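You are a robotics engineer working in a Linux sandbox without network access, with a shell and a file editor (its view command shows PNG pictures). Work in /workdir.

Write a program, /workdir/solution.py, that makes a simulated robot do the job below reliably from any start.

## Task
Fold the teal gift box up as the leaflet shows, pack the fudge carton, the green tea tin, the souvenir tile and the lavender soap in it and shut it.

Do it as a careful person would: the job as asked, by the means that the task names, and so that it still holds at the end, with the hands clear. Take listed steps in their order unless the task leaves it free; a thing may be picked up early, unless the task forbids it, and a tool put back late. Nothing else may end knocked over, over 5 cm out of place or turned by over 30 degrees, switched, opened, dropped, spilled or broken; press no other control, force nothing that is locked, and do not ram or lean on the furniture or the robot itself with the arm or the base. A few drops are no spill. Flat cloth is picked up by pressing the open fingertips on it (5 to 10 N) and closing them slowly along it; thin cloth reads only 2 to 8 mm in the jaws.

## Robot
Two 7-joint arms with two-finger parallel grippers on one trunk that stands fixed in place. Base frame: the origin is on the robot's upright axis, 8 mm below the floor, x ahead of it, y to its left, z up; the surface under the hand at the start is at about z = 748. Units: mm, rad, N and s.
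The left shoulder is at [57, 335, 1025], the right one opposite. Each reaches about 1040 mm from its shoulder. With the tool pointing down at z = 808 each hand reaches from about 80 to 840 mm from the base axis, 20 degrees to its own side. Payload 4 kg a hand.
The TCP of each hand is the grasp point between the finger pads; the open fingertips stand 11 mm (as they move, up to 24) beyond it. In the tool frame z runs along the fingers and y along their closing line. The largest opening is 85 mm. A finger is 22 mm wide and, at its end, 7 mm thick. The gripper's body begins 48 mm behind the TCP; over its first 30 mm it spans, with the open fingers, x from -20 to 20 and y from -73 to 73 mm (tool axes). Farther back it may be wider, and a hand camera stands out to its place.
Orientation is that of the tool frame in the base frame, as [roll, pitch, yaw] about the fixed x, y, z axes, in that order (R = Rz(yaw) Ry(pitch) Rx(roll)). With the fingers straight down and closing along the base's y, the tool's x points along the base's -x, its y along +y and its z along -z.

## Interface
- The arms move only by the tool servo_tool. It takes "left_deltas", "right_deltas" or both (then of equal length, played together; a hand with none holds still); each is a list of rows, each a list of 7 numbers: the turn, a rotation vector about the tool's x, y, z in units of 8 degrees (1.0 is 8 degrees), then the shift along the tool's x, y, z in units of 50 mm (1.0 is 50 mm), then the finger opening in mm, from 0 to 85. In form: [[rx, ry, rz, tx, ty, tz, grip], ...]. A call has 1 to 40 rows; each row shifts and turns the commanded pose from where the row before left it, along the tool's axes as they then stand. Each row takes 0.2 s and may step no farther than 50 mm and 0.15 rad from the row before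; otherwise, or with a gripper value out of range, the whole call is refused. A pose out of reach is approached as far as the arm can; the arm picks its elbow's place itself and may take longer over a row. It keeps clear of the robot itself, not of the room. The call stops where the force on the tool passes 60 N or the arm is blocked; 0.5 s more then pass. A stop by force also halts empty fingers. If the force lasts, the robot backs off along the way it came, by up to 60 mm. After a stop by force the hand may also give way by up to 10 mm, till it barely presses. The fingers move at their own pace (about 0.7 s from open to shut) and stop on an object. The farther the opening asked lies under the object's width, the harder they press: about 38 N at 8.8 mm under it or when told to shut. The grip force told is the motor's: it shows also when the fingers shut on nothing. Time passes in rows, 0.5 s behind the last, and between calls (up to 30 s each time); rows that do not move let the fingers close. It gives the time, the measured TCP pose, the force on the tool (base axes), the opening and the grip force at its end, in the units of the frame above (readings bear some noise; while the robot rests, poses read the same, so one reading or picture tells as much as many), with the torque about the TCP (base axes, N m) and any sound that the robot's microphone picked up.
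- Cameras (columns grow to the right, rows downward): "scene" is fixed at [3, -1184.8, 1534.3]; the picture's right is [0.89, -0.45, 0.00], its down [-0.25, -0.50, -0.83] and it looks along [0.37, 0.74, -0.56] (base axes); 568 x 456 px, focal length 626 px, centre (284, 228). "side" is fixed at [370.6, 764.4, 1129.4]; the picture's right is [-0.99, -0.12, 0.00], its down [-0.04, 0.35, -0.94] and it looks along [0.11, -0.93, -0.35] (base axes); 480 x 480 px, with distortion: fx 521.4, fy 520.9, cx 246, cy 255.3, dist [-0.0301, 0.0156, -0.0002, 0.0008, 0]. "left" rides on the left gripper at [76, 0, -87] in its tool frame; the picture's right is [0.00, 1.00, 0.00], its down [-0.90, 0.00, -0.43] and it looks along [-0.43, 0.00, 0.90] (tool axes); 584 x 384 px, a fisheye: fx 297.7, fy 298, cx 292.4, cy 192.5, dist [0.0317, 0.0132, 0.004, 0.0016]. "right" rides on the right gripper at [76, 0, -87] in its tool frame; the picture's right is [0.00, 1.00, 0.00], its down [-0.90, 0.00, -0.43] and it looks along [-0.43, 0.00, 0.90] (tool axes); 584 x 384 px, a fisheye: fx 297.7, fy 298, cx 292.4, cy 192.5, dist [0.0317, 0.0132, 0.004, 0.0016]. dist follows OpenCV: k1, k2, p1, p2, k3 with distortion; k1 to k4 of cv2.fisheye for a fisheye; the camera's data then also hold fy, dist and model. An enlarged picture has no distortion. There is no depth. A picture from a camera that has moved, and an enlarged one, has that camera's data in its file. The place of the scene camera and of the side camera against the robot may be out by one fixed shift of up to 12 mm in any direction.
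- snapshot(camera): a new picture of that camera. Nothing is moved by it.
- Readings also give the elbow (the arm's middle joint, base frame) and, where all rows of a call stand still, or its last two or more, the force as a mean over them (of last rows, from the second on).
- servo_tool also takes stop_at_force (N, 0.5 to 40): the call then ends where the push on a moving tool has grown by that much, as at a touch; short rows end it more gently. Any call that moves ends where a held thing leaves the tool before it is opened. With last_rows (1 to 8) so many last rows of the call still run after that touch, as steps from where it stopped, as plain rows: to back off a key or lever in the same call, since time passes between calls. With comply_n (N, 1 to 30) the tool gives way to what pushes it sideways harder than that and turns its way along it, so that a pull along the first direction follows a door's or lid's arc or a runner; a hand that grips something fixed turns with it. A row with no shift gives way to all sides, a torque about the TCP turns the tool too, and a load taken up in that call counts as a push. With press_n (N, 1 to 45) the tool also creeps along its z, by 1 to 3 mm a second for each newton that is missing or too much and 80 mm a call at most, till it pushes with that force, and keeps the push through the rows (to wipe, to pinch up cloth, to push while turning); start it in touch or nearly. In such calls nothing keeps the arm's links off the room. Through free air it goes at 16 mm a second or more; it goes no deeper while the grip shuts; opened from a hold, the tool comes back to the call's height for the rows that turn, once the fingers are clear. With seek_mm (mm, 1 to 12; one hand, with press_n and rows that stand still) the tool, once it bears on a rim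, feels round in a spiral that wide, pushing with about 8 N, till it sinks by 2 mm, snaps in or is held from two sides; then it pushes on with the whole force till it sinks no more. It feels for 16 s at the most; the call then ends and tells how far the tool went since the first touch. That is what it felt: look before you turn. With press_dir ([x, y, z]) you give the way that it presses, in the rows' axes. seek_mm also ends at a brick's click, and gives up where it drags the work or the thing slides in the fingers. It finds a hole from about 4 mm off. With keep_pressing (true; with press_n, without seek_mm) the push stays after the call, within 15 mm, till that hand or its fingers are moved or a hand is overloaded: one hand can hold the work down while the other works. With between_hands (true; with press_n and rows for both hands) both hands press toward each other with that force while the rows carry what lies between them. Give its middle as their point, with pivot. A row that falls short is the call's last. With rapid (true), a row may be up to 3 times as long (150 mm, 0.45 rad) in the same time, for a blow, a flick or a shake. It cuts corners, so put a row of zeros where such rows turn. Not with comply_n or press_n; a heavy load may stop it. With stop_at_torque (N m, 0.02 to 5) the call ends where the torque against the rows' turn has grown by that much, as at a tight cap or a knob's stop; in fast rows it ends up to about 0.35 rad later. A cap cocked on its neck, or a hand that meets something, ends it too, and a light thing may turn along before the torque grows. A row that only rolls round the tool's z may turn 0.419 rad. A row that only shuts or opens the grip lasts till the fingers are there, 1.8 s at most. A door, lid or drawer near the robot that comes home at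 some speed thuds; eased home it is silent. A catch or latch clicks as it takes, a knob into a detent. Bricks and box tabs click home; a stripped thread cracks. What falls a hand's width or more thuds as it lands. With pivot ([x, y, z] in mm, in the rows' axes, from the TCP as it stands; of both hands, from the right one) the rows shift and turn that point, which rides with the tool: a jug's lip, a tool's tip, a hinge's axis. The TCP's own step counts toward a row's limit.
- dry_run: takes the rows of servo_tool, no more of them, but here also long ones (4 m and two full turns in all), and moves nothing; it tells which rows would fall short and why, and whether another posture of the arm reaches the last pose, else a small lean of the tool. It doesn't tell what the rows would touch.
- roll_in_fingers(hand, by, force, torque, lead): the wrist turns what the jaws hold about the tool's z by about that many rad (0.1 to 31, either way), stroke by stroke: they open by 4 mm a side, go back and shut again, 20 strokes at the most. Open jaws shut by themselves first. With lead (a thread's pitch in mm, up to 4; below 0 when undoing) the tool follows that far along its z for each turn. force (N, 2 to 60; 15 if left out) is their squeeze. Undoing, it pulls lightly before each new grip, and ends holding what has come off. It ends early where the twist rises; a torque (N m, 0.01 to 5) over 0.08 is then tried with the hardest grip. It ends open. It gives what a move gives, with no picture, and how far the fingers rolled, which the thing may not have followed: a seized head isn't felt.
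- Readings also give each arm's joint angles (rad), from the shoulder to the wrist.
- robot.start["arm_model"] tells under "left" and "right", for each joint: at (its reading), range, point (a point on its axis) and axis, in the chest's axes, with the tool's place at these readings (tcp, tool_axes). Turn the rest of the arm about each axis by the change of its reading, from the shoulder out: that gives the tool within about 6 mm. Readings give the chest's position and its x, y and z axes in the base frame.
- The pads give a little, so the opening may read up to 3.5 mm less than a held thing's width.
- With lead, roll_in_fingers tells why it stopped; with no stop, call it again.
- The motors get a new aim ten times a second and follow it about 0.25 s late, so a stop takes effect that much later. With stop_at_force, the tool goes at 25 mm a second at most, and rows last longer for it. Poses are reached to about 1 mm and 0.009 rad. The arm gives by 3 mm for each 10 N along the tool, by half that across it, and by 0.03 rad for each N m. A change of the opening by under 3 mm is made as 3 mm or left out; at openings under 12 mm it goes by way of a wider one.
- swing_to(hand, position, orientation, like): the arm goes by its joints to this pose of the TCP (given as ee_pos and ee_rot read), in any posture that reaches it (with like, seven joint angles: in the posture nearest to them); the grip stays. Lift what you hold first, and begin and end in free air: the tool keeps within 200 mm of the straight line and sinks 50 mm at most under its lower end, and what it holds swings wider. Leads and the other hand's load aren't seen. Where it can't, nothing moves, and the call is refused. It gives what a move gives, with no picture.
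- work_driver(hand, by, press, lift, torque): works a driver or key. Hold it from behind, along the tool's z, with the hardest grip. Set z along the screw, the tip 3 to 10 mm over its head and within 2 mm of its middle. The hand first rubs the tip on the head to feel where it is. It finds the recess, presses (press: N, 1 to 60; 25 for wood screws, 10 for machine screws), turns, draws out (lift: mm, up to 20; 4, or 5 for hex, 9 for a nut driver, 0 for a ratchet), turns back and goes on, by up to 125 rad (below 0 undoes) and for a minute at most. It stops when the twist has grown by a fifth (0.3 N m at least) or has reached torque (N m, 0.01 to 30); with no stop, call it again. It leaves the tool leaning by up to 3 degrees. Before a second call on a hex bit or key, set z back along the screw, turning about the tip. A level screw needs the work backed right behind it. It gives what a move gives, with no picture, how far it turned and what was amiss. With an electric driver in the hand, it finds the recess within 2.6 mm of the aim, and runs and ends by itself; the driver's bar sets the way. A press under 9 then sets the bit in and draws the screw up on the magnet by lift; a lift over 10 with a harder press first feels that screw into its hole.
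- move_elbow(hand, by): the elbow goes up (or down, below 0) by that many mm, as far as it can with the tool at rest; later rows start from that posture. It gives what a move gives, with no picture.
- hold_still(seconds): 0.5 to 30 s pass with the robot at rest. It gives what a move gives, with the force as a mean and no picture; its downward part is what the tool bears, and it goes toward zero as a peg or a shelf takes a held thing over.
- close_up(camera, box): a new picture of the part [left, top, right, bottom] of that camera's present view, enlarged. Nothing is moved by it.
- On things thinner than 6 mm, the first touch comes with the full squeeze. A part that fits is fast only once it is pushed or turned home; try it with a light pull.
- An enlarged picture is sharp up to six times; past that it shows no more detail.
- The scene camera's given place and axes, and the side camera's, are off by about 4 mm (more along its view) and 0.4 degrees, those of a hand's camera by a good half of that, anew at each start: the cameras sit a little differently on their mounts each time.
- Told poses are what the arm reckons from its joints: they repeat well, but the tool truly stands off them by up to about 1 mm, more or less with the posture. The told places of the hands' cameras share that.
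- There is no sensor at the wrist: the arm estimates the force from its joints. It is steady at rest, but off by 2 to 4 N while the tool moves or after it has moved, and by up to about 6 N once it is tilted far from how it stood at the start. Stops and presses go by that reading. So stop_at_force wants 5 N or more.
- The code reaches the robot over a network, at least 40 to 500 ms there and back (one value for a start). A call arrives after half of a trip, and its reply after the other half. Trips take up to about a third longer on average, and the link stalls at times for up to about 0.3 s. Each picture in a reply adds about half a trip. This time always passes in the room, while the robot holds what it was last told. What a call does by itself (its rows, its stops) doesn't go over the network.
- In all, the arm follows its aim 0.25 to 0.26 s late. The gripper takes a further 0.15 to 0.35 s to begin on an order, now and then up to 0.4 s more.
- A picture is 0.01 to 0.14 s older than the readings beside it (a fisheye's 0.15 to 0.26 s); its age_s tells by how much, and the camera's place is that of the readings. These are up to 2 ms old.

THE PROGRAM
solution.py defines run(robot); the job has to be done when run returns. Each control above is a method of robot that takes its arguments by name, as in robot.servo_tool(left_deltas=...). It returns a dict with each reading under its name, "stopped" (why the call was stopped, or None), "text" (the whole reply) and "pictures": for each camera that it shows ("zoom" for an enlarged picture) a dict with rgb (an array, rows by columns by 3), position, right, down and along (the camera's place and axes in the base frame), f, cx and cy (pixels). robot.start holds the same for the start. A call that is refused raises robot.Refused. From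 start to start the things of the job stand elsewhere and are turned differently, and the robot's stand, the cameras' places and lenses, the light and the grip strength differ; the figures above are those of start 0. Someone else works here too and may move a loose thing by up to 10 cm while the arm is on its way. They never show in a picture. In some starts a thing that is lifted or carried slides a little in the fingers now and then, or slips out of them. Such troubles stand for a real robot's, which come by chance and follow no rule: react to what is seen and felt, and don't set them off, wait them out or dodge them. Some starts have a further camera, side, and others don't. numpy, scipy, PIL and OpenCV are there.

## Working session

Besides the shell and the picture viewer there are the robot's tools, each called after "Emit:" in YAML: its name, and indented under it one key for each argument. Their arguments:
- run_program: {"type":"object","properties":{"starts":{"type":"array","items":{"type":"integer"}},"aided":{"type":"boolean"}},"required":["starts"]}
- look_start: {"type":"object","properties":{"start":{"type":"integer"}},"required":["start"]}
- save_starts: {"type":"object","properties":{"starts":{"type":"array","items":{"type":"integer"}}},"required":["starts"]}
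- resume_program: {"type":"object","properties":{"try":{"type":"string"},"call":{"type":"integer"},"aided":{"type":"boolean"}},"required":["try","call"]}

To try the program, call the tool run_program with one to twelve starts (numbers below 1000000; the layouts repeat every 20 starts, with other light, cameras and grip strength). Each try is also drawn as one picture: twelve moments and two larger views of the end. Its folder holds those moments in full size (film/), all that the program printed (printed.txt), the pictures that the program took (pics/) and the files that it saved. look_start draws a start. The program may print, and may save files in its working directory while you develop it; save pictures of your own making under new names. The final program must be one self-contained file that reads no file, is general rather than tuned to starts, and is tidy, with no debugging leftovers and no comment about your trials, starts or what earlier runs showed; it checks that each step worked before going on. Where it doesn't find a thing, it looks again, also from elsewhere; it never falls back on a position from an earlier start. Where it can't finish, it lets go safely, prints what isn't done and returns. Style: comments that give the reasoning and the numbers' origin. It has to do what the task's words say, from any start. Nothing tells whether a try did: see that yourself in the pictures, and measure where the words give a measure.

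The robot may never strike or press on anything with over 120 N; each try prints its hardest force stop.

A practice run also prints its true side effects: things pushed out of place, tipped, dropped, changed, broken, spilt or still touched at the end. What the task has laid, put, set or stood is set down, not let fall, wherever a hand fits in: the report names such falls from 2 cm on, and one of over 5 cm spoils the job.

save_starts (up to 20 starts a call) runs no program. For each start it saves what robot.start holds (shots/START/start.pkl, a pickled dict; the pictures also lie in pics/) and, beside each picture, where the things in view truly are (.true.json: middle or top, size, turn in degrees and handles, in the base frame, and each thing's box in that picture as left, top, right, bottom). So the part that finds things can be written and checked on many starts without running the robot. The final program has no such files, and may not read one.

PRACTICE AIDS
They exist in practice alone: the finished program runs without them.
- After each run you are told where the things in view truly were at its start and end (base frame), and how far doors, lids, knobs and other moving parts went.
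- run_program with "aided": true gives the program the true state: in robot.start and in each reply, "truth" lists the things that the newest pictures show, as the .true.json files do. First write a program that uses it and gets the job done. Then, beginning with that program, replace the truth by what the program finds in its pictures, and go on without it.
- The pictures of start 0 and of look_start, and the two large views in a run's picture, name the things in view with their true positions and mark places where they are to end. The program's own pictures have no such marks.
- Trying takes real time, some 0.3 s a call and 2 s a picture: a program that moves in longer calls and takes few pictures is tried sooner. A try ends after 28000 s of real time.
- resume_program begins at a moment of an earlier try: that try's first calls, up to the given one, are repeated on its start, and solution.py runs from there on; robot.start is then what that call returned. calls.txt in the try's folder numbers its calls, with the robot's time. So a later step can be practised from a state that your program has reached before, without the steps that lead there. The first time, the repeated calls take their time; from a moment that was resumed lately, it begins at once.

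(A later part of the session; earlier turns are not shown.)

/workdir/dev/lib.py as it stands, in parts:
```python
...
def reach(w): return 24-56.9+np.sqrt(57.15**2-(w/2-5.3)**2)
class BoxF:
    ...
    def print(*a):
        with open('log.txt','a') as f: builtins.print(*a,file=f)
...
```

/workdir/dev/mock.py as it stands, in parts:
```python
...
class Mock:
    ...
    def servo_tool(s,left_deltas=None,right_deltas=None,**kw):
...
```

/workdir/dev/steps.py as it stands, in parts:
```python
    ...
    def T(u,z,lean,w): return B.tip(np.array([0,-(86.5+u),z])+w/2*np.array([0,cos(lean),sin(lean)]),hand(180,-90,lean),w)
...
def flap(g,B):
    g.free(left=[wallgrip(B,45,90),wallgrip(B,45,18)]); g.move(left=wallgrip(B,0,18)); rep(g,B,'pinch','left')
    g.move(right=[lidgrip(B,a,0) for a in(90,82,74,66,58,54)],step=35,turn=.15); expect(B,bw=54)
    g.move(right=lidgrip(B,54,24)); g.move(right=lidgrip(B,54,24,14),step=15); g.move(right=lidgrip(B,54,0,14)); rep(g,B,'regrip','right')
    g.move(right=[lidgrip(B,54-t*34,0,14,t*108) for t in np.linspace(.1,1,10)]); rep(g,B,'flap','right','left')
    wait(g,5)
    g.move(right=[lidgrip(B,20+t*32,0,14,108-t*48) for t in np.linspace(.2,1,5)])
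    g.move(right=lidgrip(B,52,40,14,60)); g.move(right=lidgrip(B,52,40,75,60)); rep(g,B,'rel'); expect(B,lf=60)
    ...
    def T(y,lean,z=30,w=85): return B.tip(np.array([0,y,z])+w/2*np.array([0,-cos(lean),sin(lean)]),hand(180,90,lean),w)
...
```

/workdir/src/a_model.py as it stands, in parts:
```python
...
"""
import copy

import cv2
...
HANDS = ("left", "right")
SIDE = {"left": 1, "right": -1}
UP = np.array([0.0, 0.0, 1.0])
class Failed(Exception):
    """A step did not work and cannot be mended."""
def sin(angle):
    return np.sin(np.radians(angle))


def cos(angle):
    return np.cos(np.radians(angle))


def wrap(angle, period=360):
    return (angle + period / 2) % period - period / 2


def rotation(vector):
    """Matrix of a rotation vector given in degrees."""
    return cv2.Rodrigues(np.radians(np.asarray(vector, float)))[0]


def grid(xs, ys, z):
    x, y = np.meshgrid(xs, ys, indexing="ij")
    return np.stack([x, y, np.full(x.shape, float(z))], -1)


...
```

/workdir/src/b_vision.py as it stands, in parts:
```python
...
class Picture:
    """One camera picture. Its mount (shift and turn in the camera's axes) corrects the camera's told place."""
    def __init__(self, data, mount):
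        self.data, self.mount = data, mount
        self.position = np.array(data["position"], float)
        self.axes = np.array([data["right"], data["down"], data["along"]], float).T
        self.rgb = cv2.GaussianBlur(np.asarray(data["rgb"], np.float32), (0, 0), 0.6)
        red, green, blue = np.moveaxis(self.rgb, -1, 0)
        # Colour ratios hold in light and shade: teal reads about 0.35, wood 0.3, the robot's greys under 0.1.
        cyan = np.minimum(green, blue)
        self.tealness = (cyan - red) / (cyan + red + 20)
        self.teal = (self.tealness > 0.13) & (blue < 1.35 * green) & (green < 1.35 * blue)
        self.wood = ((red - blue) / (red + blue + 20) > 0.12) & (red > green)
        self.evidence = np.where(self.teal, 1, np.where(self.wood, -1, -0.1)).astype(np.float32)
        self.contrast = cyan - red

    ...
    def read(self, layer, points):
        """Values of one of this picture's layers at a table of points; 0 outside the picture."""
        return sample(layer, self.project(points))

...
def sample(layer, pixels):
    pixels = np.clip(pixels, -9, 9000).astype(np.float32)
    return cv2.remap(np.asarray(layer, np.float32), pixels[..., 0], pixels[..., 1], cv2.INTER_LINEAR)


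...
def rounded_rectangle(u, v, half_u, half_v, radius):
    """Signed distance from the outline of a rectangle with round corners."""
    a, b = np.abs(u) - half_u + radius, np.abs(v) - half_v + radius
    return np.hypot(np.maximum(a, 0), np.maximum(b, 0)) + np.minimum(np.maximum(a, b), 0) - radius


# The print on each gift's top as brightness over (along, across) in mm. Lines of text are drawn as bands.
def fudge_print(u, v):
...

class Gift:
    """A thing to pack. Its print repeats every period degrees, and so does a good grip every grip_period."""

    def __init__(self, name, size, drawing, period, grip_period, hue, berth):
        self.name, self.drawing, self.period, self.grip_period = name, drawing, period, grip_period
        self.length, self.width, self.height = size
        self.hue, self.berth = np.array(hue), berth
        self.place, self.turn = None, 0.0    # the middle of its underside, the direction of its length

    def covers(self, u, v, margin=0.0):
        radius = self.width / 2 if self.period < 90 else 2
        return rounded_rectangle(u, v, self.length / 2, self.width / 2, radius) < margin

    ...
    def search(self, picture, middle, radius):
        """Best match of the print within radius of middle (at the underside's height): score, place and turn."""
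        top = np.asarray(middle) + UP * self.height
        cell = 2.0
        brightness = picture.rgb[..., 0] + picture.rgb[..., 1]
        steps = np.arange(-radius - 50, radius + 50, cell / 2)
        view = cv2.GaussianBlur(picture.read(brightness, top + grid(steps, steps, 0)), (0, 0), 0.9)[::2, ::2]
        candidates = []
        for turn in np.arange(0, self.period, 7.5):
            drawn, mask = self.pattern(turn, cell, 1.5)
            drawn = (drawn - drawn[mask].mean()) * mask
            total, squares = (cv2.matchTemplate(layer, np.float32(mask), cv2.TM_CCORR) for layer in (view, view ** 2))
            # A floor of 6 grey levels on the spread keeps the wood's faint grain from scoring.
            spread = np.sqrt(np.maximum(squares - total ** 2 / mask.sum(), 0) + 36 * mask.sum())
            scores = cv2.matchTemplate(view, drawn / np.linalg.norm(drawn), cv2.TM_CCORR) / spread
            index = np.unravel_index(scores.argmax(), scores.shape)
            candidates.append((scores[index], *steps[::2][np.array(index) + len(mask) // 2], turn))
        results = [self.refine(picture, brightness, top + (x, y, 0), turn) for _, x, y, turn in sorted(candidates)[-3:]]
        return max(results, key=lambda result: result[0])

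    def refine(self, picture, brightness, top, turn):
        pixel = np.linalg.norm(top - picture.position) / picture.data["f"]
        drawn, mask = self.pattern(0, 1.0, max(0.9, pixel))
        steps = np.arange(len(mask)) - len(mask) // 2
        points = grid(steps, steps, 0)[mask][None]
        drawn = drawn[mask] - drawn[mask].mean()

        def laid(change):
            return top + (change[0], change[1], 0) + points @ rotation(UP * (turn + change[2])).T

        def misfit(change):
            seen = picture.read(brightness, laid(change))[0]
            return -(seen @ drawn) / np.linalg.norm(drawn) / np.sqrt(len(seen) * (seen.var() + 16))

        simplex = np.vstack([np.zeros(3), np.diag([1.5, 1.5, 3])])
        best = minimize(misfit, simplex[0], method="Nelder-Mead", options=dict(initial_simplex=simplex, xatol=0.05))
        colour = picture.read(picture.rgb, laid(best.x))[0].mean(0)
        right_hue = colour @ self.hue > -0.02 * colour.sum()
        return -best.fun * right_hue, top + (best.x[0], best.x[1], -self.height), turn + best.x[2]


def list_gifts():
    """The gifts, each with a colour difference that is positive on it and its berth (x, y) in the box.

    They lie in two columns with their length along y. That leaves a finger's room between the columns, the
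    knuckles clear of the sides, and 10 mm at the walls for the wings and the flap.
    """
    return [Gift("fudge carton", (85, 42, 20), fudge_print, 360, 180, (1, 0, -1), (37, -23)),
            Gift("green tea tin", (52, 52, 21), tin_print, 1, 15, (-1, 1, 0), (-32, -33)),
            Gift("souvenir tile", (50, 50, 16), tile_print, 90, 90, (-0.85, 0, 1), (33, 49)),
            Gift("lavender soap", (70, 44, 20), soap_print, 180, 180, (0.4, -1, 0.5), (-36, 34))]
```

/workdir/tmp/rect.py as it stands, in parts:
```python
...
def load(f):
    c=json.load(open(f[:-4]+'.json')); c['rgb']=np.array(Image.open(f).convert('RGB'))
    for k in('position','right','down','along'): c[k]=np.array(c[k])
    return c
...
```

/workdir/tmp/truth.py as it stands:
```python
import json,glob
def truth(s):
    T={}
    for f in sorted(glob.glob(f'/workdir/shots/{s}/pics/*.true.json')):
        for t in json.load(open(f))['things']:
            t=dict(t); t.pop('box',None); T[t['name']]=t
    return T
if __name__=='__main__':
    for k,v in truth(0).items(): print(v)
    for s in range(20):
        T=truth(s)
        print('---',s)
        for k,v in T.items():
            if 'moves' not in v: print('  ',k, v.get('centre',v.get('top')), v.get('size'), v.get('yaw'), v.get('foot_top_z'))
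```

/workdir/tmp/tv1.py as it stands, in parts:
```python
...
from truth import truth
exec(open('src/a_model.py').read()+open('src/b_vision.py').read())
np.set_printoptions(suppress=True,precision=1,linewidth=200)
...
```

View /workdir/tmp/m.png

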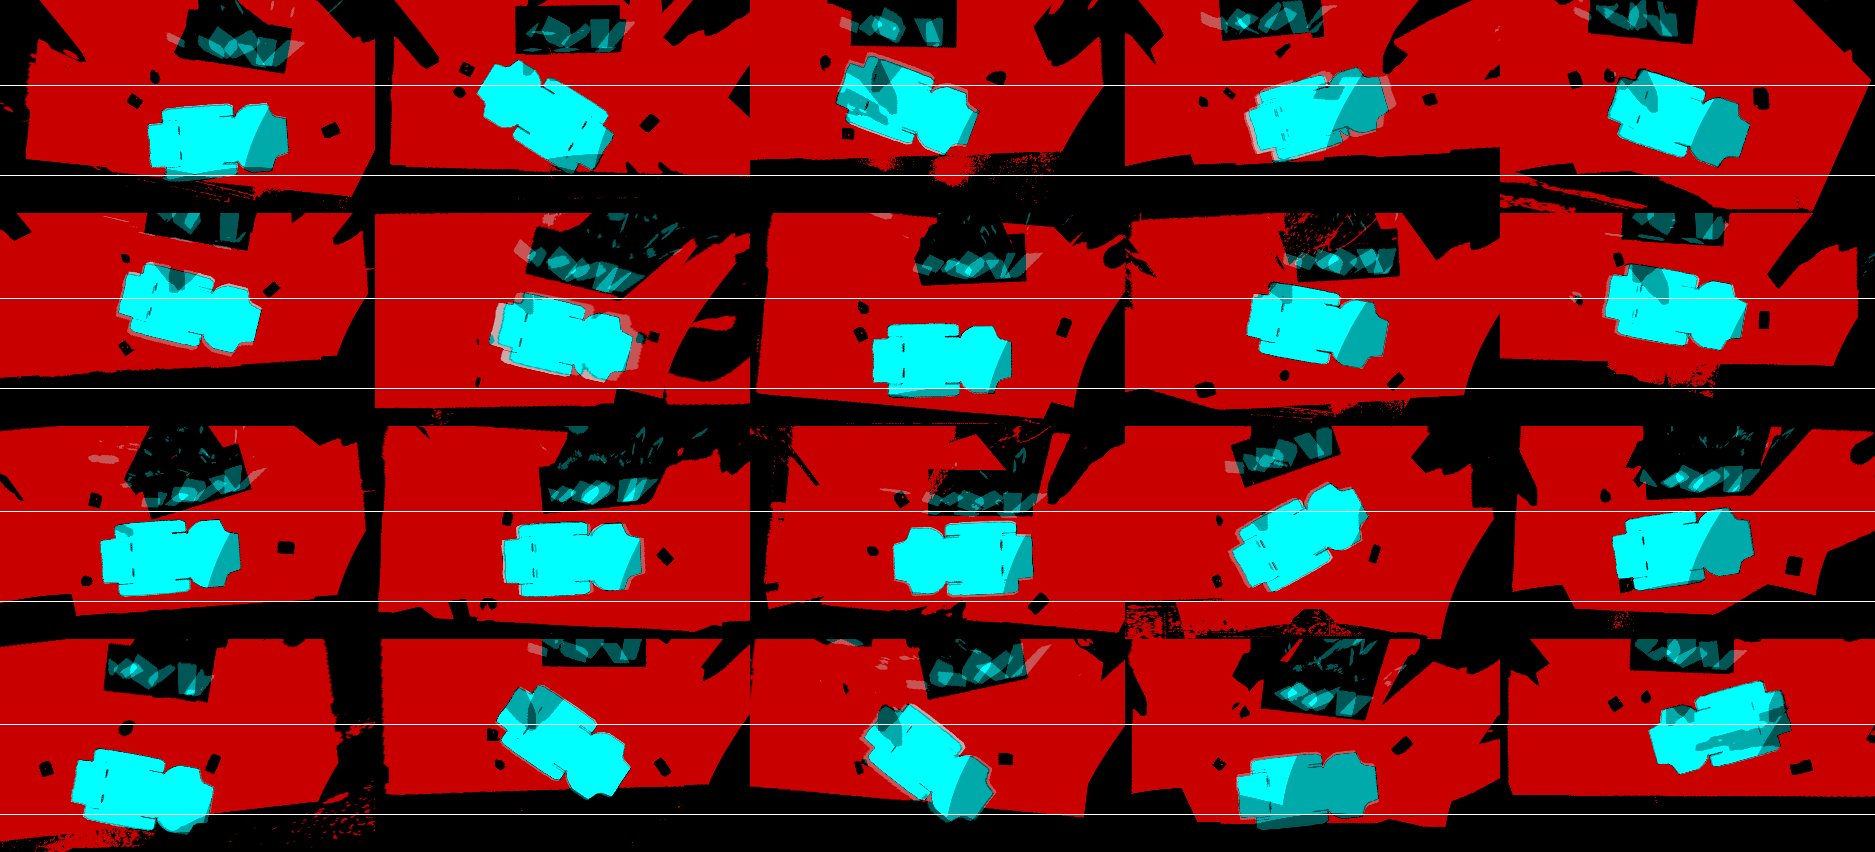

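```bash
cd /workdir
python3 - <<'E'
s=open('src/b_vision.py').read()
s=s.replace("""        self.wood = ((red - blue) / (red + blue + 20) > 0.12) & (red > green)
""","""        warmth = (red - blue) / (red + blue + 20)
        self.wood = (warmth > max(0.12, np.percentile(warmth, 85) - 0.16)) & (red > green)
""")
open('src/b_vision.py','w').write(s)
E
cat > tmp/tv2.py <<'E'
import sys,time,pickle; sys.path[:0]=['tmp']
from truth import truth
exec(open('src/a_model.py').read()+open('src/b_vision.py').read())
t=time.time()
for s in range(20):
    st=pickle.load(open(f'shots/{s}/start.pkl','rb')); T=truth(s); z=T['teal gift box']['foot_top_z'][0]; o=f'{s:2d}'
    for g in list_gifts():
        tr=T[g.name]; o+=' |'
        for h in HANDS:
            P=Picture(st['pictures'][h],np.zeros(6))
            sc,p,a=g.search(P,[560,SIDE[h]*300,z],330); e=np.linalg.norm(p[:2]-tr['centre'][:2])
            o+=' %.2f %2.0f %4.1f'%(sc,e,wrap(a-tr['yaw'],min(g.period,180))) if e<12 else ' (%.2f)'%sc
    print(o)
print(time.time()-t)
E
python3 tmp/tv2.py
```

```text
 0 | 0.79  3 -0.2 (0.55) | 0.52  2  0.1 (0.34) | 0.96  3  0.4 (0.37) | (0.00) 0.96  1 -0.5
 1 | 0.79  2 -0.2 (0.55) | 0.81  2 -0.3 (0.33) | 0.97  2  0.5 (0.36) | (0.00) 0.94  5 -0.1
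 2 | 0.77  1  0.5 (0.54) | 0.72  5 -0.2 (0.37) | 0.96  1 -0.0 (0.23) | (0.00) (0.69)
 3 | 0.78  4 -0.3 (0.54) | 0.81  4  0.5 (0.18) | 0.97  5  0.0 (0.35) | (0.00) 0.95  4  0.4
 4 | 0.78  1 -0.5 (0.68) | (0.39) (0.22) | 0.86  3 -0.5 (0.00) | (0.00) (0.71)
 5 | 0.79  3  0.1 (0.58) | 0.76  5  0.2 (0.00) | 0.97  3 -0.0 (0.37) | (0.00) (0.00)
 6 | 0.78  4  0.2 (0.53) | 0.81  3  0.3 (0.23) | 0.97  3 -0.5 (0.36) | (0.00) 0.96  6  0.9
 7 | 0.78  2 -0.3 (0.56) | 0.81  1 -0.3 (0.36) | 0.97  2 -0.1 (0.39) | (0.00) 0.96  4 -0.2
 8 | (0.56) (0.56) | 0.81  2 -0.5 (0.36) | (0.00) (0.41) | (0.00) 0.96  7 -0.1
 9 | 0.82  3 -0.5 (0.56) | 0.68  2 -0.1 (0.23) | 0.90  4  0.5 (0.28) | (0.00) 0.96  4 -0.1
10 | (0.80) (0.56) | 0.83  2 -0.1 (0.39) | 0.96  1  0.2 (0.36) | (0.00) 0.95  5  1.0
11 | 0.81  4 -0.4 (0.57) | (0.48) (0.36) | 0.94  6 -0.0 (0.44) | (0.00) 0.96  6 -0.0
12 | 0.80  1 -0.3 (0.58) | 0.86  2  0.4 (0.31) | 0.92  3 -0.1 (0.34) | (0.78) (0.00)
13 | 0.79  4 -0.3 (0.68) | 0.66  5 -0.3 (0.00) | 0.96  3 -0.2 (0.27) | (0.00) 0.97  2 -0.2
14 | (0.52) (0.51) | 0.62  1  0.1 (0.28) | (0.40) (0.33) | (0.00) 0.97  6  0.1
15 | 0.70  2  0.2 (0.56) | (0.46) (0.33) | 0.98  1 -0.0 (0.00) | (0.00) 0.95  3 -0.2
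16 | 0.78  4 -1.1 (0.54) | 0.77  4  0.4 (0.38) | 0.96  5 -0.5 (0.39) | (0.00) 0.96  4  0.3
17 | 0.76  2 -0.6 (0.57) | 0.74  3 -0.3 (0.00) | 0.96  0 -0.0 (0.36) | (0.00) 0.96  3 -0.0
18 | (0.54) (0.57) | 0.77  2 -0.3 (0.32) | 0.97  1  0.2 (0.38) | (0.00) 0.95  4 -0.7
19 | 0.81  1  0.1 (0.00) | 0.78  1  0.5 (0.22) | 0.95  1 -0.8 (0.30) | (0.00) 0.96  8  0.8
22.21089196205139
```

```bash
cd /workdir && python3 - <<'E'
s=open('src/b_vision.py').read()
a=s.index("# The print on each gift's top"); b=s.index("class Gift:")
s=s[:a]+'''def lettering(u, v, word, length, height, weight):
    """1 on the strokes of a word that fills length by height round the origin, else 0."""
    sheet = np.zeros((120, 1200), np.uint8)
    cv2.putText(sheet, word, (20, 80), cv2.FONT_HERSHEY_TRIPLEX, 2, 255, weight)
    left, top, wide, high = cv2.boundingRect(sheet)
    return sample(sheet, np.stack([left + (0.5 + u / length) * wide, top + (0.5 - v / height) * high], -1)) / 255


# The print on each gift's top, as brightness over (along, across) in mm from its middle.
def fudge_print(u, v):
    frame = np.abs(rounded_rectangle(u, v, 38.8, 17.4, 5)) < 0.6
    small_print = (np.abs(u) < 28) & (np.abs(v + 9.7) < 2)
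    return 1 - 0.7 * frame - 0.7 * lettering(u, v - 4.5, "FUDGE", 55, 11.5, 6) - 0.25 * small_print


def tin_print(u, v):
    words = lettering(u, v - 4, "GREEN", 26, 5.5, 5) + lettering(u, v + 4, "TEA", 15, 5.5, 5)
    return 0.3 + 0.7 * (np.abs(np.hypot(u, v) - 20.6) < 0.6) + 0.7 * words


def tile_print(u, v):
    far, near = np.maximum(np.abs(u), np.abs(v)), np.minimum(np.abs(u), np.abs(v))
    flower = (np.hypot(far - 6.7, near) < 4.8) | (far < 4)
    return 1 - 0.75 * ((np.abs(far - 22.3) < 1.1) | (far + near < 19) & ~flower) - 0.25 * (np.hypot(u, v) < 3.2)


def soap_print(u, v):
    words = lettering(u, v - 5, "LAVENDER", 46, 6.5, 4) + lettering(u, v + 6.3, "soap", 24, 9, 4)
    return 0.5 + 0.5 * (rounded_rectangle(u, v, 28, 14.3, 8) < 0) - 0.6 * words


'''+s[b:]
s=s.replace("radius = self.width / 2 if self.period < 90 else 2","radius = self.width / 2 if self.grip_period < 90 else 2")
s=s.replace("""        brightness = picture.rgb[..., 0] + picture.rgb[..., 1]
        steps = np.arange(-radius - 50, radius + 50, cell / 2)
        view = cv2.GaussianBlur(picture.read(brightness, top + grid(steps, steps, 0)), (0, 0), 0.9)[::2, ::2]
""","""        steps = np.arange(-radius - 50, radius + 50, cell / 2)
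        colours = cv2.GaussianBlur(picture.read(picture.rgb, top + grid(steps, steps, 0)), (0, 0), 0.9)[::2, ::2]
        view = colours[..., 0] + colours[..., 1]
        right_hue = cv2.blur(np.float32(self.hue(*np.moveaxis(colours, -1, 0))), (21, 21)) > 0.15
""")
s=s.replace("cv2.TM_CCORR) / spread\n","cv2.TM_CCORR) / spread\n            scores *= right_hue[rim:-rim, rim:-rim]\n").replace("            drawn = (drawn - drawn[mask].mean()) * mask\n","            drawn, rim = (drawn - drawn[mask].mean()) * mask, len(mask) // 2\n").replace("np.array(index) + len(mask) // 2]","np.array(index) + rim]")
s=s.replace("""        results = [self.refine(picture, brightness, top + (x, y, 0), turn) for _, x, y, turn in sorted(candidates)[-3:]]
        return max(results, key=lambda result: result[0])
""","""        best = [(x, y, turn) for score, x, y, turn in sorted(candidates)[-3:] if score > 0.3]
        results = [self.refine(picture, top + (x, y, 0), turn) for x, y, turn in best]
        return max(results, key=lambda result: result[0], default=(0, None, None))
""")
s=s.replace("def refine(self, picture, brightness, top, turn):\n","def refine(self, picture, top, turn):\n        brightness = picture.rgb[..., 0] + picture.rgb[..., 1]\n")
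s=s.replace("""        def laid(change):
            return top + (change[0], change[1], 0) + points @ rotation(UP * (turn + change[2])).T

        def misfit(change):
            seen = picture.read(brightness, laid(change))[0]
""","""        def misfit(change):
            laid = top + (change[0], change[1], 0) + points @ rotation(UP * (turn + change[2])).T
            seen = picture.read(brightness, laid)[0]
""")
s=s.replace("""        colour = picture.read(picture.rgb, laid(best.x))[0].mean(0)
        right_hue = colour @ self.hue > -0.02 * colour.sum()
        return -best.fun * right_hue,""","        return -best.fun,")
s=s.replace("self.hue, self.berth = np.array(hue), berth","self.hue, self.berth = hue, berth")
a=s.index("    return [Gift(\"fudge")
s=s[:a]+'''    return [Gift("fudge carton", (85, 42, 20), fudge_print, 360, 180, lambda r, g, b: (r > g) & (g > b), (37, -23)),
            Gift("green tea tin", (52, 52, 21), tin_print, 360, 15, lambda r, g, b: (g > r) & (g > b), (-32, -33)),
            Gift("souvenir tile", (50, 50, 16), tile_print, 90, 90, lambda r, g, b: b > 0.9 * r, (33, 49)),
            Gift("lavender soap", (70, 44, 20), soap_print, 360, 180, lambda r, g, b: (r > g) & (b > 1.1 * g),
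                 (-36, 34))]


'''
s=s.replace("each with a colour difference that is positive on it and its berth","each with a loose test of its colour and with its berth")
open('src/b_vision.py','w').write(s)
E
sed -i "s/else ' (%.2f)'%sc/else ' (%.2f%s)'%(sc,' %d'%e if sc>.6 else '')/; s/e=np.linalg.norm(p\[:2\]-tr\['centre'\]\[:2\])/e=np.linalg.norm(p[:2]-tr['centre'][:2]) if sc else 99/; s/' %.2f %2.0f %4.1f'%(sc,e,wrap(a-tr\['yaw'\],min(g.period,180)))/' %.2f'%sc/" tmp/tv2.py; python3 tmp/tv2.py; python3 -c "import cv2; print(cv2.__version__)"
```

```text
 0 | 0.84 (0.61 783) | 0.62 (0.39) | 0.96 (0.00) | (0.00) 0.98
 1 | 0.84 (0.61 644) | 0.85 (0.40) | 0.97 (0.36) | (0.49) 0.97
 2 | 0.81 (0.60 691) | 0.82 (0.00) | 0.96 (0.00) | (0.00) (0.41)
 3 | 0.82 (0.61 796) | 0.90 (0.00) | 0.97 (0.35) | (0.00) 0.98
 4 | 0.81 (0.56) | (0.63 201) (0.00) | 0.86 (0.00) | (0.00) (0.70 12)
 5 | 0.81 (0.55) | 0.87 (0.38) | 0.97 (0.37) | (0.00) (0.54)
 6 | 0.79 (0.56) | 0.88 (0.41) | 0.97 (0.36) | (0.00) 0.97
 7 | 0.82 (0.62 754) | 0.87 (0.40) | 0.97 (0.39) | (0.00) 0.98
 8 | (0.60 527) (0.60) | 0.88 (0.46) | (0.00) (0.41) | (0.00) 0.98
 9 | 0.83 (0.61 787) | 0.66 (0.00) | 0.90 (0.00) | (0.00) 0.98
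10 | 0.79 (0.61 743) | 0.91 (0.54) | 0.96 (0.00) | (0.00) 0.97
11 | 0.85 (0.61 707) | (0.36) (0.38) | 0.94 (0.44) | (0.00) 0.98
12 | 0.84 (0.63 755) | 0.89 (0.39) | 0.92 (0.34) | (0.60) (0.54)
13 | 0.83 (0.62 753) | 0.69 (0.43) | 0.96 (0.00) | (0.00) 0.99
14 | (0.57) (0.58) | 0.69 (0.36) | (0.40) (0.33) | (0.00) 0.98
15 | 0.74 (0.62 723) | (0.45) (0.00) | 0.98 (0.00) | (0.00) 0.98
16 | 0.79 (0.62 681) | 0.85 (0.00) | 0.96 (0.00) | (0.00) 0.98
17 | 0.80 (0.63 816) | 0.83 (0.31) | 0.96 (0.36) | (0.00) 0.98
18 | (0.54) (0.61 787) | 0.87 (0.58) | 0.97 (0.38) | (0.00) 0.98
19 | 0.84 (0.57) | 0.84 (0.00) | 0.95 (0.00) | (0.00) 0.98
33.817381381988525
4.12.0
```

```bash
cd /workdir && cat > tmp/tv3.py <<'E'
import sys,time,pickle; sys.path[:0]=['tmp']
from truth import truth
exec(open('src/a_model.py').read()+open('src/b_vision.py').read())
ims=[]
for s,k,h in[(0,0,'right'),(12,0,'right'),(8,0,'left'),(15,0,'left'),(11,0,'left'),(0,1,'left'),(4,1,'left'),(9,1,'left'),(13,1,'left'),(14,1,'left'),(18,1,'right'),(4,3,'right'),(12,3,'left'),(2,3,'right')]:
    st=pickle.load(open(f'shots/{s}/start.pkl','rb')); T=truth(s); z=T['teal gift box']['foot_top_z'][0]; g=list_gifts()[k]
    P=Picture(st['pictures'][h],np.zeros(6)); sc,p,a=g.search(P,[560,SIDE[h]*300,z],330)
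    G=grid(np.arange(-60,60,.5),np.arange(-60,60,.5),0)
    im=np.uint8(P.read(P.rgb,p+UP*g.height+G@rotation(UP*a).T)); d=np.uint8(np.clip(g.drawing(G[...,0],G[...,1]),0,1)*255*g.covers(G[...,0],G[...,1]))
    cv2.putText(im,'%d %.2f'%(s,sc),(3,15),0,.5,(255,255,0)); ims.append(np.vstack([im,np.dstack([d]*3)]))
cv2.imwrite('tmp/m.png',np.vstack([np.hstack(ims[:7]),np.hstack(ims[7:])[:240]])[...,::-1])
E
python3 tmp/tv3.py
```

```text
(no output)
```

View /workdir/tmp/m.png

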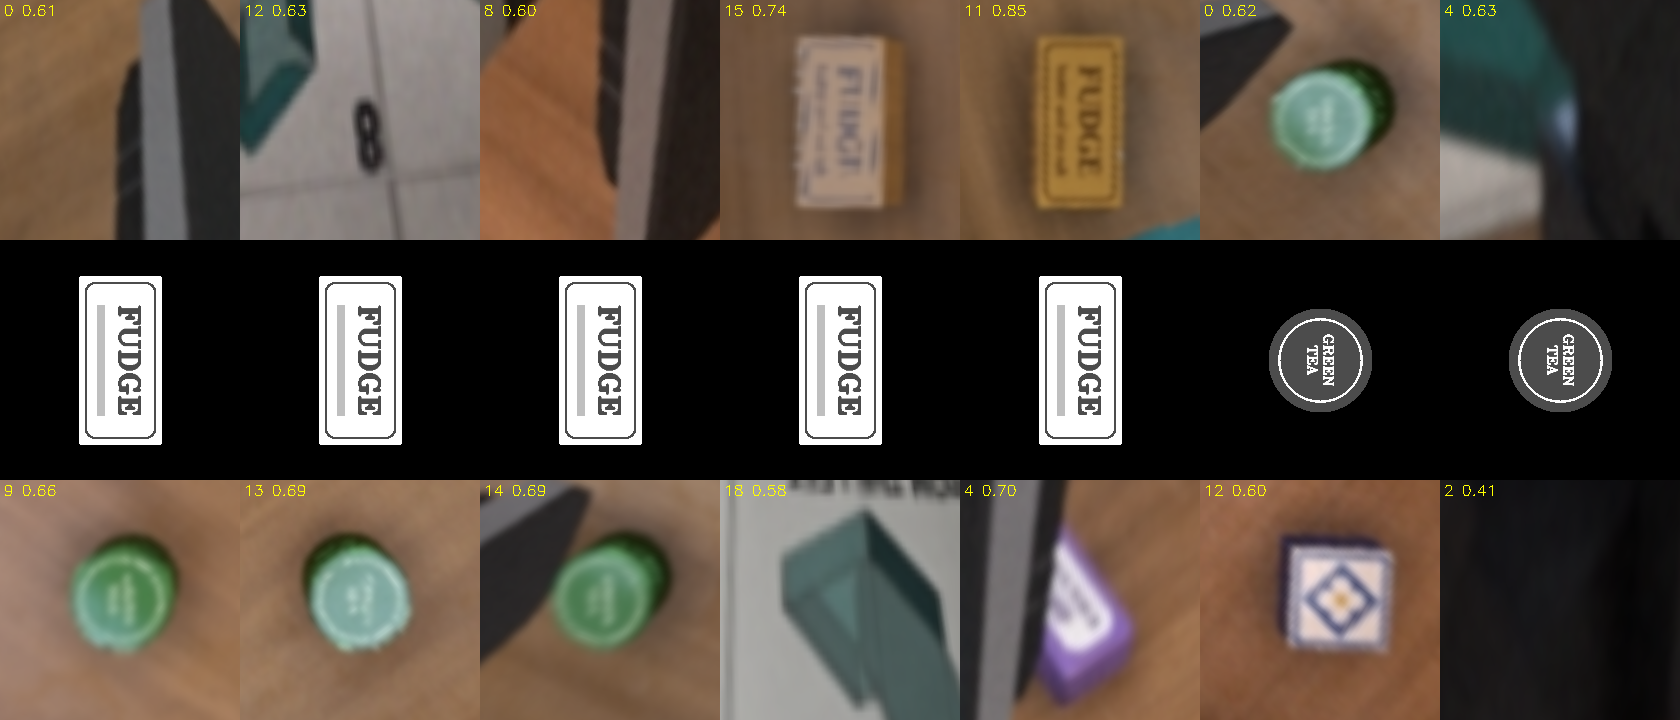

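```bash
cd /workdir && python3 - <<'E'
s=open('src/b_vision.py').read()
a=s.index("class Gift:")
s=s[:a]+'''class Gift:
    """A thing to pack. A good grip on it repeats every grip_period degrees; hue holds on a share of its top."""

    def __init__(self, name, size, drawing, grip_period, berth, share, hue):
        self.name, self.drawing, self.grip_period, self.berth = name, drawing, grip_period, berth
        self.length, self.width, self.height = size
        self.share, self.hue = share, hue
        self.place, self.turn = None, 0.0    # the middle of its underside, the direction of its length

    def distance(self, u, v):
        radius = self.width / 2 if self.grip_period < 90 else 2
        return rounded_rectangle(u, v, self.length / 2, self.width / 2, radius)

    def gap(self, points):
        """How far points of the robot's frame are from it, seen from above."""
        u, v, _ = np.moveaxis((points - self.place) @ rotation(UP * self.turn), -1, 0)
        return self.distance(u, v)

    def corners(self):
        half = np.array([self.length, self.width, 0]) / 2
        return self.place + (grid((-1, 0, 1), (-1, 1), 0).reshape(-1, 3) * half) @ rotation(UP * self.turn).T

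    @functools.lru_cache(maxsize=512)
    def pattern(self, turn, cell, blur):
        """The turned print as a camera would blur it, and the top's extent, on a square of cells."""
        count = int(np.hypot(self.length, self.width) / 2 / cell)
        steps = (np.arange(3 * (2 * count + 1)) - 3 * count - 1) * cell / 3
        u, v, _ = np.moveaxis(grid(steps, steps, 0) @ rotation(UP * turn), -1, 0)
        drawn = cv2.GaussianBlur(self.drawing(u, v).astype(np.float32), (0, 0), 3 * blur / cell)
        return drawn[1::3, 1::3], self.distance(u, v)[1::3, 1::3] < -blur

    def search(self, picture, middle, radius):
        """Best match of the print within radius of middle (at the underside's height): score, place and turn."""
        top = np.asarray(middle) + UP * self.height
        steps = np.arange(-radius - 50, radius + 50.0)
        colours = cv2.GaussianBlur(picture.read(picture.rgb, top + grid(steps, steps, 0)), (0, 0), 0.9)[::2, ::2]
        view = colours[..., 0] + colours[..., 1]
        right_hue = cv2.blur(np.float32(self.hue(*np.moveaxis(colours, -1, 0))), (21, 21)) > 0.75 * self.share
        candidates = []
        for turn in np.arange(0, 360, 7.5):
            drawn, mask = self.pattern(turn, 2.0, 1.5)
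            drawn, rim = (drawn - drawn[mask].mean()) * mask, len(mask) // 2
            total, squares = (cv2.matchTemplate(layer, np.float32(mask), cv2.TM_CCORR) for layer in (view, view ** 2))
            # A floor of a few grey levels under the spread keeps the wood's faint grain from scoring.
            spread = np.sqrt(np.maximum(squares - total ** 2 / mask.sum(), 0) + 36 * mask.sum())
            scores = cv2.matchTemplate(view, drawn / np.linalg.norm(drawn), cv2.TM_CCORR) / spread
            scores *= right_hue[rim:-rim, rim:-rim]
            index = np.unravel_index(scores.argmax(), scores.shape)
            candidates.append((scores[index], *steps[::2][np.array(index) + rim], turn))
        best = [(x, y, turn) for score, x, y, turn in sorted(candidates)[-4:] if score > 0.3]
        results = [self.refine(picture, top + (x, y, 0), turn) for x, y, turn in best]
        return max(results, key=lambda result: result[0], default=(0, None, None))

    def refine(self, picture, top, turn):
        brightness = picture.rgb[..., 0] + picture.rgb[..., 1]
        pixel = np.linalg.norm(top - picture.position) / picture.data["f"]
        drawn, mask = self.pattern(0, 1.0, round(max(0.9, pixel), 1))
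        steps = np.arange(len(mask)) - len(mask) // 2
        points = grid(steps, steps, 0)[mask]
        # Glare lies over a glossy top as a smooth slope, which is taken out before comparing.
        slopes = np.linalg.qr(points + UP)[0]
        drawn = drawn[mask] - slopes @ (drawn[mask] @ slopes)

        def laid(change):
            return top + (change[0], change[1], 0) + points[None] @ rotation(UP * (turn + change[2])).T

        def misfit(change):
            seen = picture.read(brightness, laid(change))[0]
            seen = seen - slopes @ (seen @ slopes)
            return -(seen @ drawn) / np.linalg.norm(drawn) / np.sqrt(seen @ seen + 16 * len(seen))

        simplex = np.vstack([np.zeros(3), np.diag([1.5, 1.5, 3])])
        best = minimize(misfit, simplex[0], method="Nelder-Mead", options=dict(initial_simplex=simplex, xatol=0.05))
        right_hue = self.hue(*picture.read(picture.rgb, laid(best.x))[0].T).mean() > self.share
        return -best.fun * right_hue, top + (best.x[0], best.x[1], -self.height), turn + best.x[2]


def list_gifts():
    """The gifts, each with its berth (x, y) in the box.

    They lie in two columns with their length along y. That leaves a finger's room between the columns, the
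    knuckles clear of the sides, and 10 mm at the walls for the wings and the flap.
    """
    return [
        Gift("fudge carton", (85, 42, 20), fudge_print, 180, (37, -23), 0.8,
             lambda r, g, b: (r > 1.08 * g) & (g > b) & (r > 50)),
        Gift("green tea tin", (52, 52, 21), tin_print, 15, (-32, -33), 0.65, lambda r, g, b: (g > r) & (g > b + 5)),
        Gift("souvenir tile", (50, 50, 16), tile_print, 90, (33, 49), 0.3, lambda r, g, b: b > 0.9 * r),
        Gift("lavender soap", (70, 44, 20), soap_print, 180, (-36, 34), 0.2, lambda r, g, b: (r > g) & (b > g + 15)),
    ]


'''
open('src/b_vision.py','w').write(s)
s=open('src/a_model.py').read()
s=s.replace("import copy\n","import collections\nimport copy\nimport functools\n")
open('src/a_model.py','w').write(s)
E
python3 tmp/tv2.py | sed 's/ (0.00)/ -/g'
cat > src/c_arms.py <<'E'
# ---------------------------------------------------------------------------------------------------- the arms

Pose = collections.namedtuple("Pose", "position axes grip")
FINGER_SIDE = np.array([-11.0, 0, 0])    # a finger is 22 mm wide; this is its side away from the camera
SHOULDER = {hand: np.array([57.0, 335 * SIDE[hand], 1025]) for hand in HANDS}
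WRIST, ARM = 329, 715    # from the arm model: fingertips to wrist; shoulder to wrist with the elbow still bent


class Dropped(Exception):
    """What a hand carried has left its fingers."""


def tip_length(opening):
    """How far the fingertips stand beyond the TCP: 24 mm shut and 11 mm open, on links of 57 mm."""
    return np.sqrt(57.15 ** 2 - (opening / 2 - 5.3) ** 2) - 32.9


def attitude(camera, towards=0.0, lean=0.0):
    """Tool axes with the fingers down and the camera on the side of one bearing, leaning towards another."""
    return rotation(np.array([-sin(towards), cos(towards), 0]) * lean) @ rotation(UP * camera) * (1, -1, -1)


def tips_at(point, axes, opening):
    return Pose(np.asarray(point, float) - axes[:, 2] * tip_length(opening), axes, opening)


def bearing(vector):
    return np.degrees(np.arctan2(vector[1], vector[0]))


def twist_and_lean(hand, axes):
    """An attitude as three numbers that can be blended without winding the last joint through its end stop."""
    lean = np.cross(-UP, axes[:, 2])
    size = np.linalg.norm(lean)
    lean *= np.degrees(np.arctan2(size, -axes[2, 2])) / max(size, 1e-12)
    middle = -45 * SIDE[hand]    # the forearm points about this way; the stop lies opposite
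    return np.array([lean[0], lean[1], middle + wrap(bearing(rotation(-lean) @ axes[:, 0]) - middle)])


def blend(hand, start, end, count):
    """count poses from just after start to end."""
    attitudes = np.linspace(twist_and_lean(hand, start.axes), twist_and_lean(hand, end.axes), count + 1)
    return [Pose(position, rotation((x, y, 0)) @ attitude(twist), end.grip)
            for position, (x, y, twist) in zip(np.linspace(start.position, end.position, count + 1), attitudes)][1:]


def row(start, end):
    turn = np.degrees(Rotation.from_matrix(start.axes.T @ end.axes).as_rotvec())
    return [*(turn / 8).tolist(), *((end.position - start.position) @ start.axes / 50).tolist(), float(end.grip)]


class Arms:
    """Moves by poses. The arms are springy (some 1.5 N a mm), so a push is given by aiming beyond the contact."""

    def __init__(self, robot):
        self.robot, self.reading = robot, robot.start
        self.aim = {hand: self.pose(hand)._replace(grip=85) for hand in HANDS}
        self.mounts = collections.defaultdict(lambda: np.zeros(6))

    def pose(self, hand):
        axes = Rotation.from_euler("xyz", self.reading[f"{hand}_ee_rot"]).as_matrix()
        return Pose(np.array(self.reading[f"{hand}_ee_pos"], float), axes, self.reading[f"{hand}_width"])

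    def tips(self, hand):
        pose = self.pose(hand)
        return pose.position + pose.axes[:, 2] * tip_length(pose.grip)

    def give(self, hand):
        """How far the hand is held off its aim."""
        return self.pose(hand).position - self.aim[hand].position

    def picture(self, camera):
        return Picture(self.robot.snapshot(camera=camera)["pictures"][camera], self.mounts[camera])

    def wait(self, seconds):
        self.reading = self.robot.hold_still(seconds=seconds)

    def swing(self, hand, pose, like):
        orientation = Rotation.from_matrix(pose.axes).as_euler("xyz").tolist()
        self.reading = self.robot.swing_to(hand=hand, position=pose.position.tolist(), orientation=orientation, like=like)
        self.aim[hand] = pose._replace(grip=self.aim[hand].grip)

    def move(self, paths, step=40.0, turn=8.0, rest=0, carrying=False, **options):
        """Takes each hand through its poses, by at most step mm and turn degrees a row, then rests for some rows."""
        tracks = {hand: [self.aim[hand]] for hand in paths}
        for index in range(max(map(len, paths.values()))):
            ends = {hand: path[min(index, len(path) - 1)] for hand, path in paths.items()}
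            count = 1
            for hand, end in ends.items():
                poses = tracks[hand][-1:] + blend(hand, tracks[hand][-1], end, 8)
                rows = 8 * np.array([row(*pair) for pair in zip(poses, poses[1:])])
                count = max(count, np.linalg.norm(rows[:, :3], axis=1).max() * 8 / turn,
                            np.linalg.norm(rows[0, 3:6]) * 50 / step)
            for hand, end in ends.items():
                tracks[hand] += blend(hand, tracks[hand][-1], end, int(np.ceil(count - 1e-3)))
        tracks = {hand: track[1:] + track[-1:] * rest for hand, track in tracks.items()}
        while all(tracks.values()):
            deltas = {f"{hand}_deltas": [row(*pair) for pair in zip([self.aim[hand]] + track, track[:40])]
                      for hand, track in tracks.items()}
            self.reading = self.robot.servo_tool(**deltas, **options)
            stopped = self.reading["stopped"]
            if not stopped:
                self.aim.update({hand: track[:40][-1] for hand, track in tracks.items()})
                tracks = {hand: track[40:] for hand, track in tracks.items()}
                continue
            found = re.search(r"row (\d+)", stopped)
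            done = int(found.group(1)) if found else 40
            self.aim.update({hand: self.pose(hand)._replace(grip=track[:done][-1].grip) for hand, track in tracks.items()})
            if "as was asked" in stopped:
                return
            if "left the tool" not in stopped:
                raise Failed(f"an arm was stopped: {stopped}")
            if carrying:
                raise Dropped
            # The robot also stops when card that merely lay against both fingers comes off them: go on from there.
            tracks = {hand: track[done:] and blend(hand, self.aim[hand], track[done], 4) + track[done + 1:]
                      for hand, track in tracks.items()}

    def travel(self, paths, rest=1, **options):
        """A move through free air, which has to arrive."""
        self.move(paths, rest=rest, **options)
        for hand in paths:
            if np.linalg.norm(self.give(hand)) > 12:
                raise Failed(f"the {hand} hand did not get where it was sent")

    def set_grip(self, hand, opening):
        """Opens or shuts the fingers where they are, and gives the opening that they reach."""
        self.move({hand: [self.aim[hand]._replace(grip=opening)]}, rest=1)
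        return self.pose(hand).grip

    def raised(self, hand, height, grip=None):
        """The pose straight above the hand with its TCP no lower than height."""
        aim = self.aim[hand]
        position = np.maximum(self.pose(hand).position, (-np.inf, -np.inf, height))
        return Pose(position, aim.axes, aim.grip if grip is None else grip)


E
sed -i 's/^import functools$/import functools\nimport itertools\nimport re/' src/a_model.py; grep -h "left the tool" -r runs/*/printed.txt runs/*/log.txt | cut -c1-400 | sort | uniq | head -4
```

```text
 0 | 0.85 (0.52) | 0.78 - | 0.97 - | - 0.98
 1 | 0.84 (0.43) | 0.85 - | 0.97 (0.40) | - 0.97
 2 | 0.82 - | 0.82 - | 0.96 - | - -
 3 | 0.84 (0.56) | 0.90 - | 0.97 (0.35) | - 0.98
 4 | 0.84 (0.62 640) | 0.71 - | 0.90 - | - 0.75
 5 | 0.84 (0.52) | 0.87 - | 0.97 (0.39) | - 0.58
 6 | 0.81 - | 0.88 - | 0.97 (0.36) | - 0.98
 7 | 0.84 - | 0.86 - | 0.97 (0.46) | - 0.98
 8 | (0.62 526) (0.44) | 0.89 - | - (0.45) | - 0.98
 9 | 0.84 (0.51) | 0.80 - | 0.90 - | - 0.99
10 | 0.82 - | 0.91 - | 0.96 - | - 0.98
11 | 0.86 (0.56) | - - | 0.94 (0.45) | - 0.99
12 | 0.84 (0.48) | 0.89 - | 0.96 (0.35) | (0.63 668) (0.55)
13 | 0.84 (0.63 753) | 0.71 - | 0.96 - | - 0.99
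14 | (0.41) (0.49) | 0.72 - | (0.40) (0.33) | - 0.98
15 | 0.76 (0.55) | - - | 0.98 - | - 0.98
16 | 0.84 (0.46) | 0.84 - | 0.96 - | - 0.98
17 | 0.82 - | 0.83 - | 0.96 (0.36) | - 0.98
18 | (0.36) (0.49) | 0.87 - | 0.98 (0.38) | - 0.98
19 | 0.85 (0.41) | 0.84 - | 0.96 - | - 0.98
40.59949517250061
    if r['stopped'] and 'as was asked' not in r['stopped'] and 'left the tool' not in r['stopped']: raise RuntimeError(r['stopped'])
NOTE ['stopped in row 2 (left hand): the held thing left the tool; the commanded pose is now the measured one']
NOTE ['stopped in row 3 (left hand): the held thing left the tool; the comm
NOTE ['stopped in row 3 (left hand): the held thing left the tool; the commanded pose is now the measured one']
```

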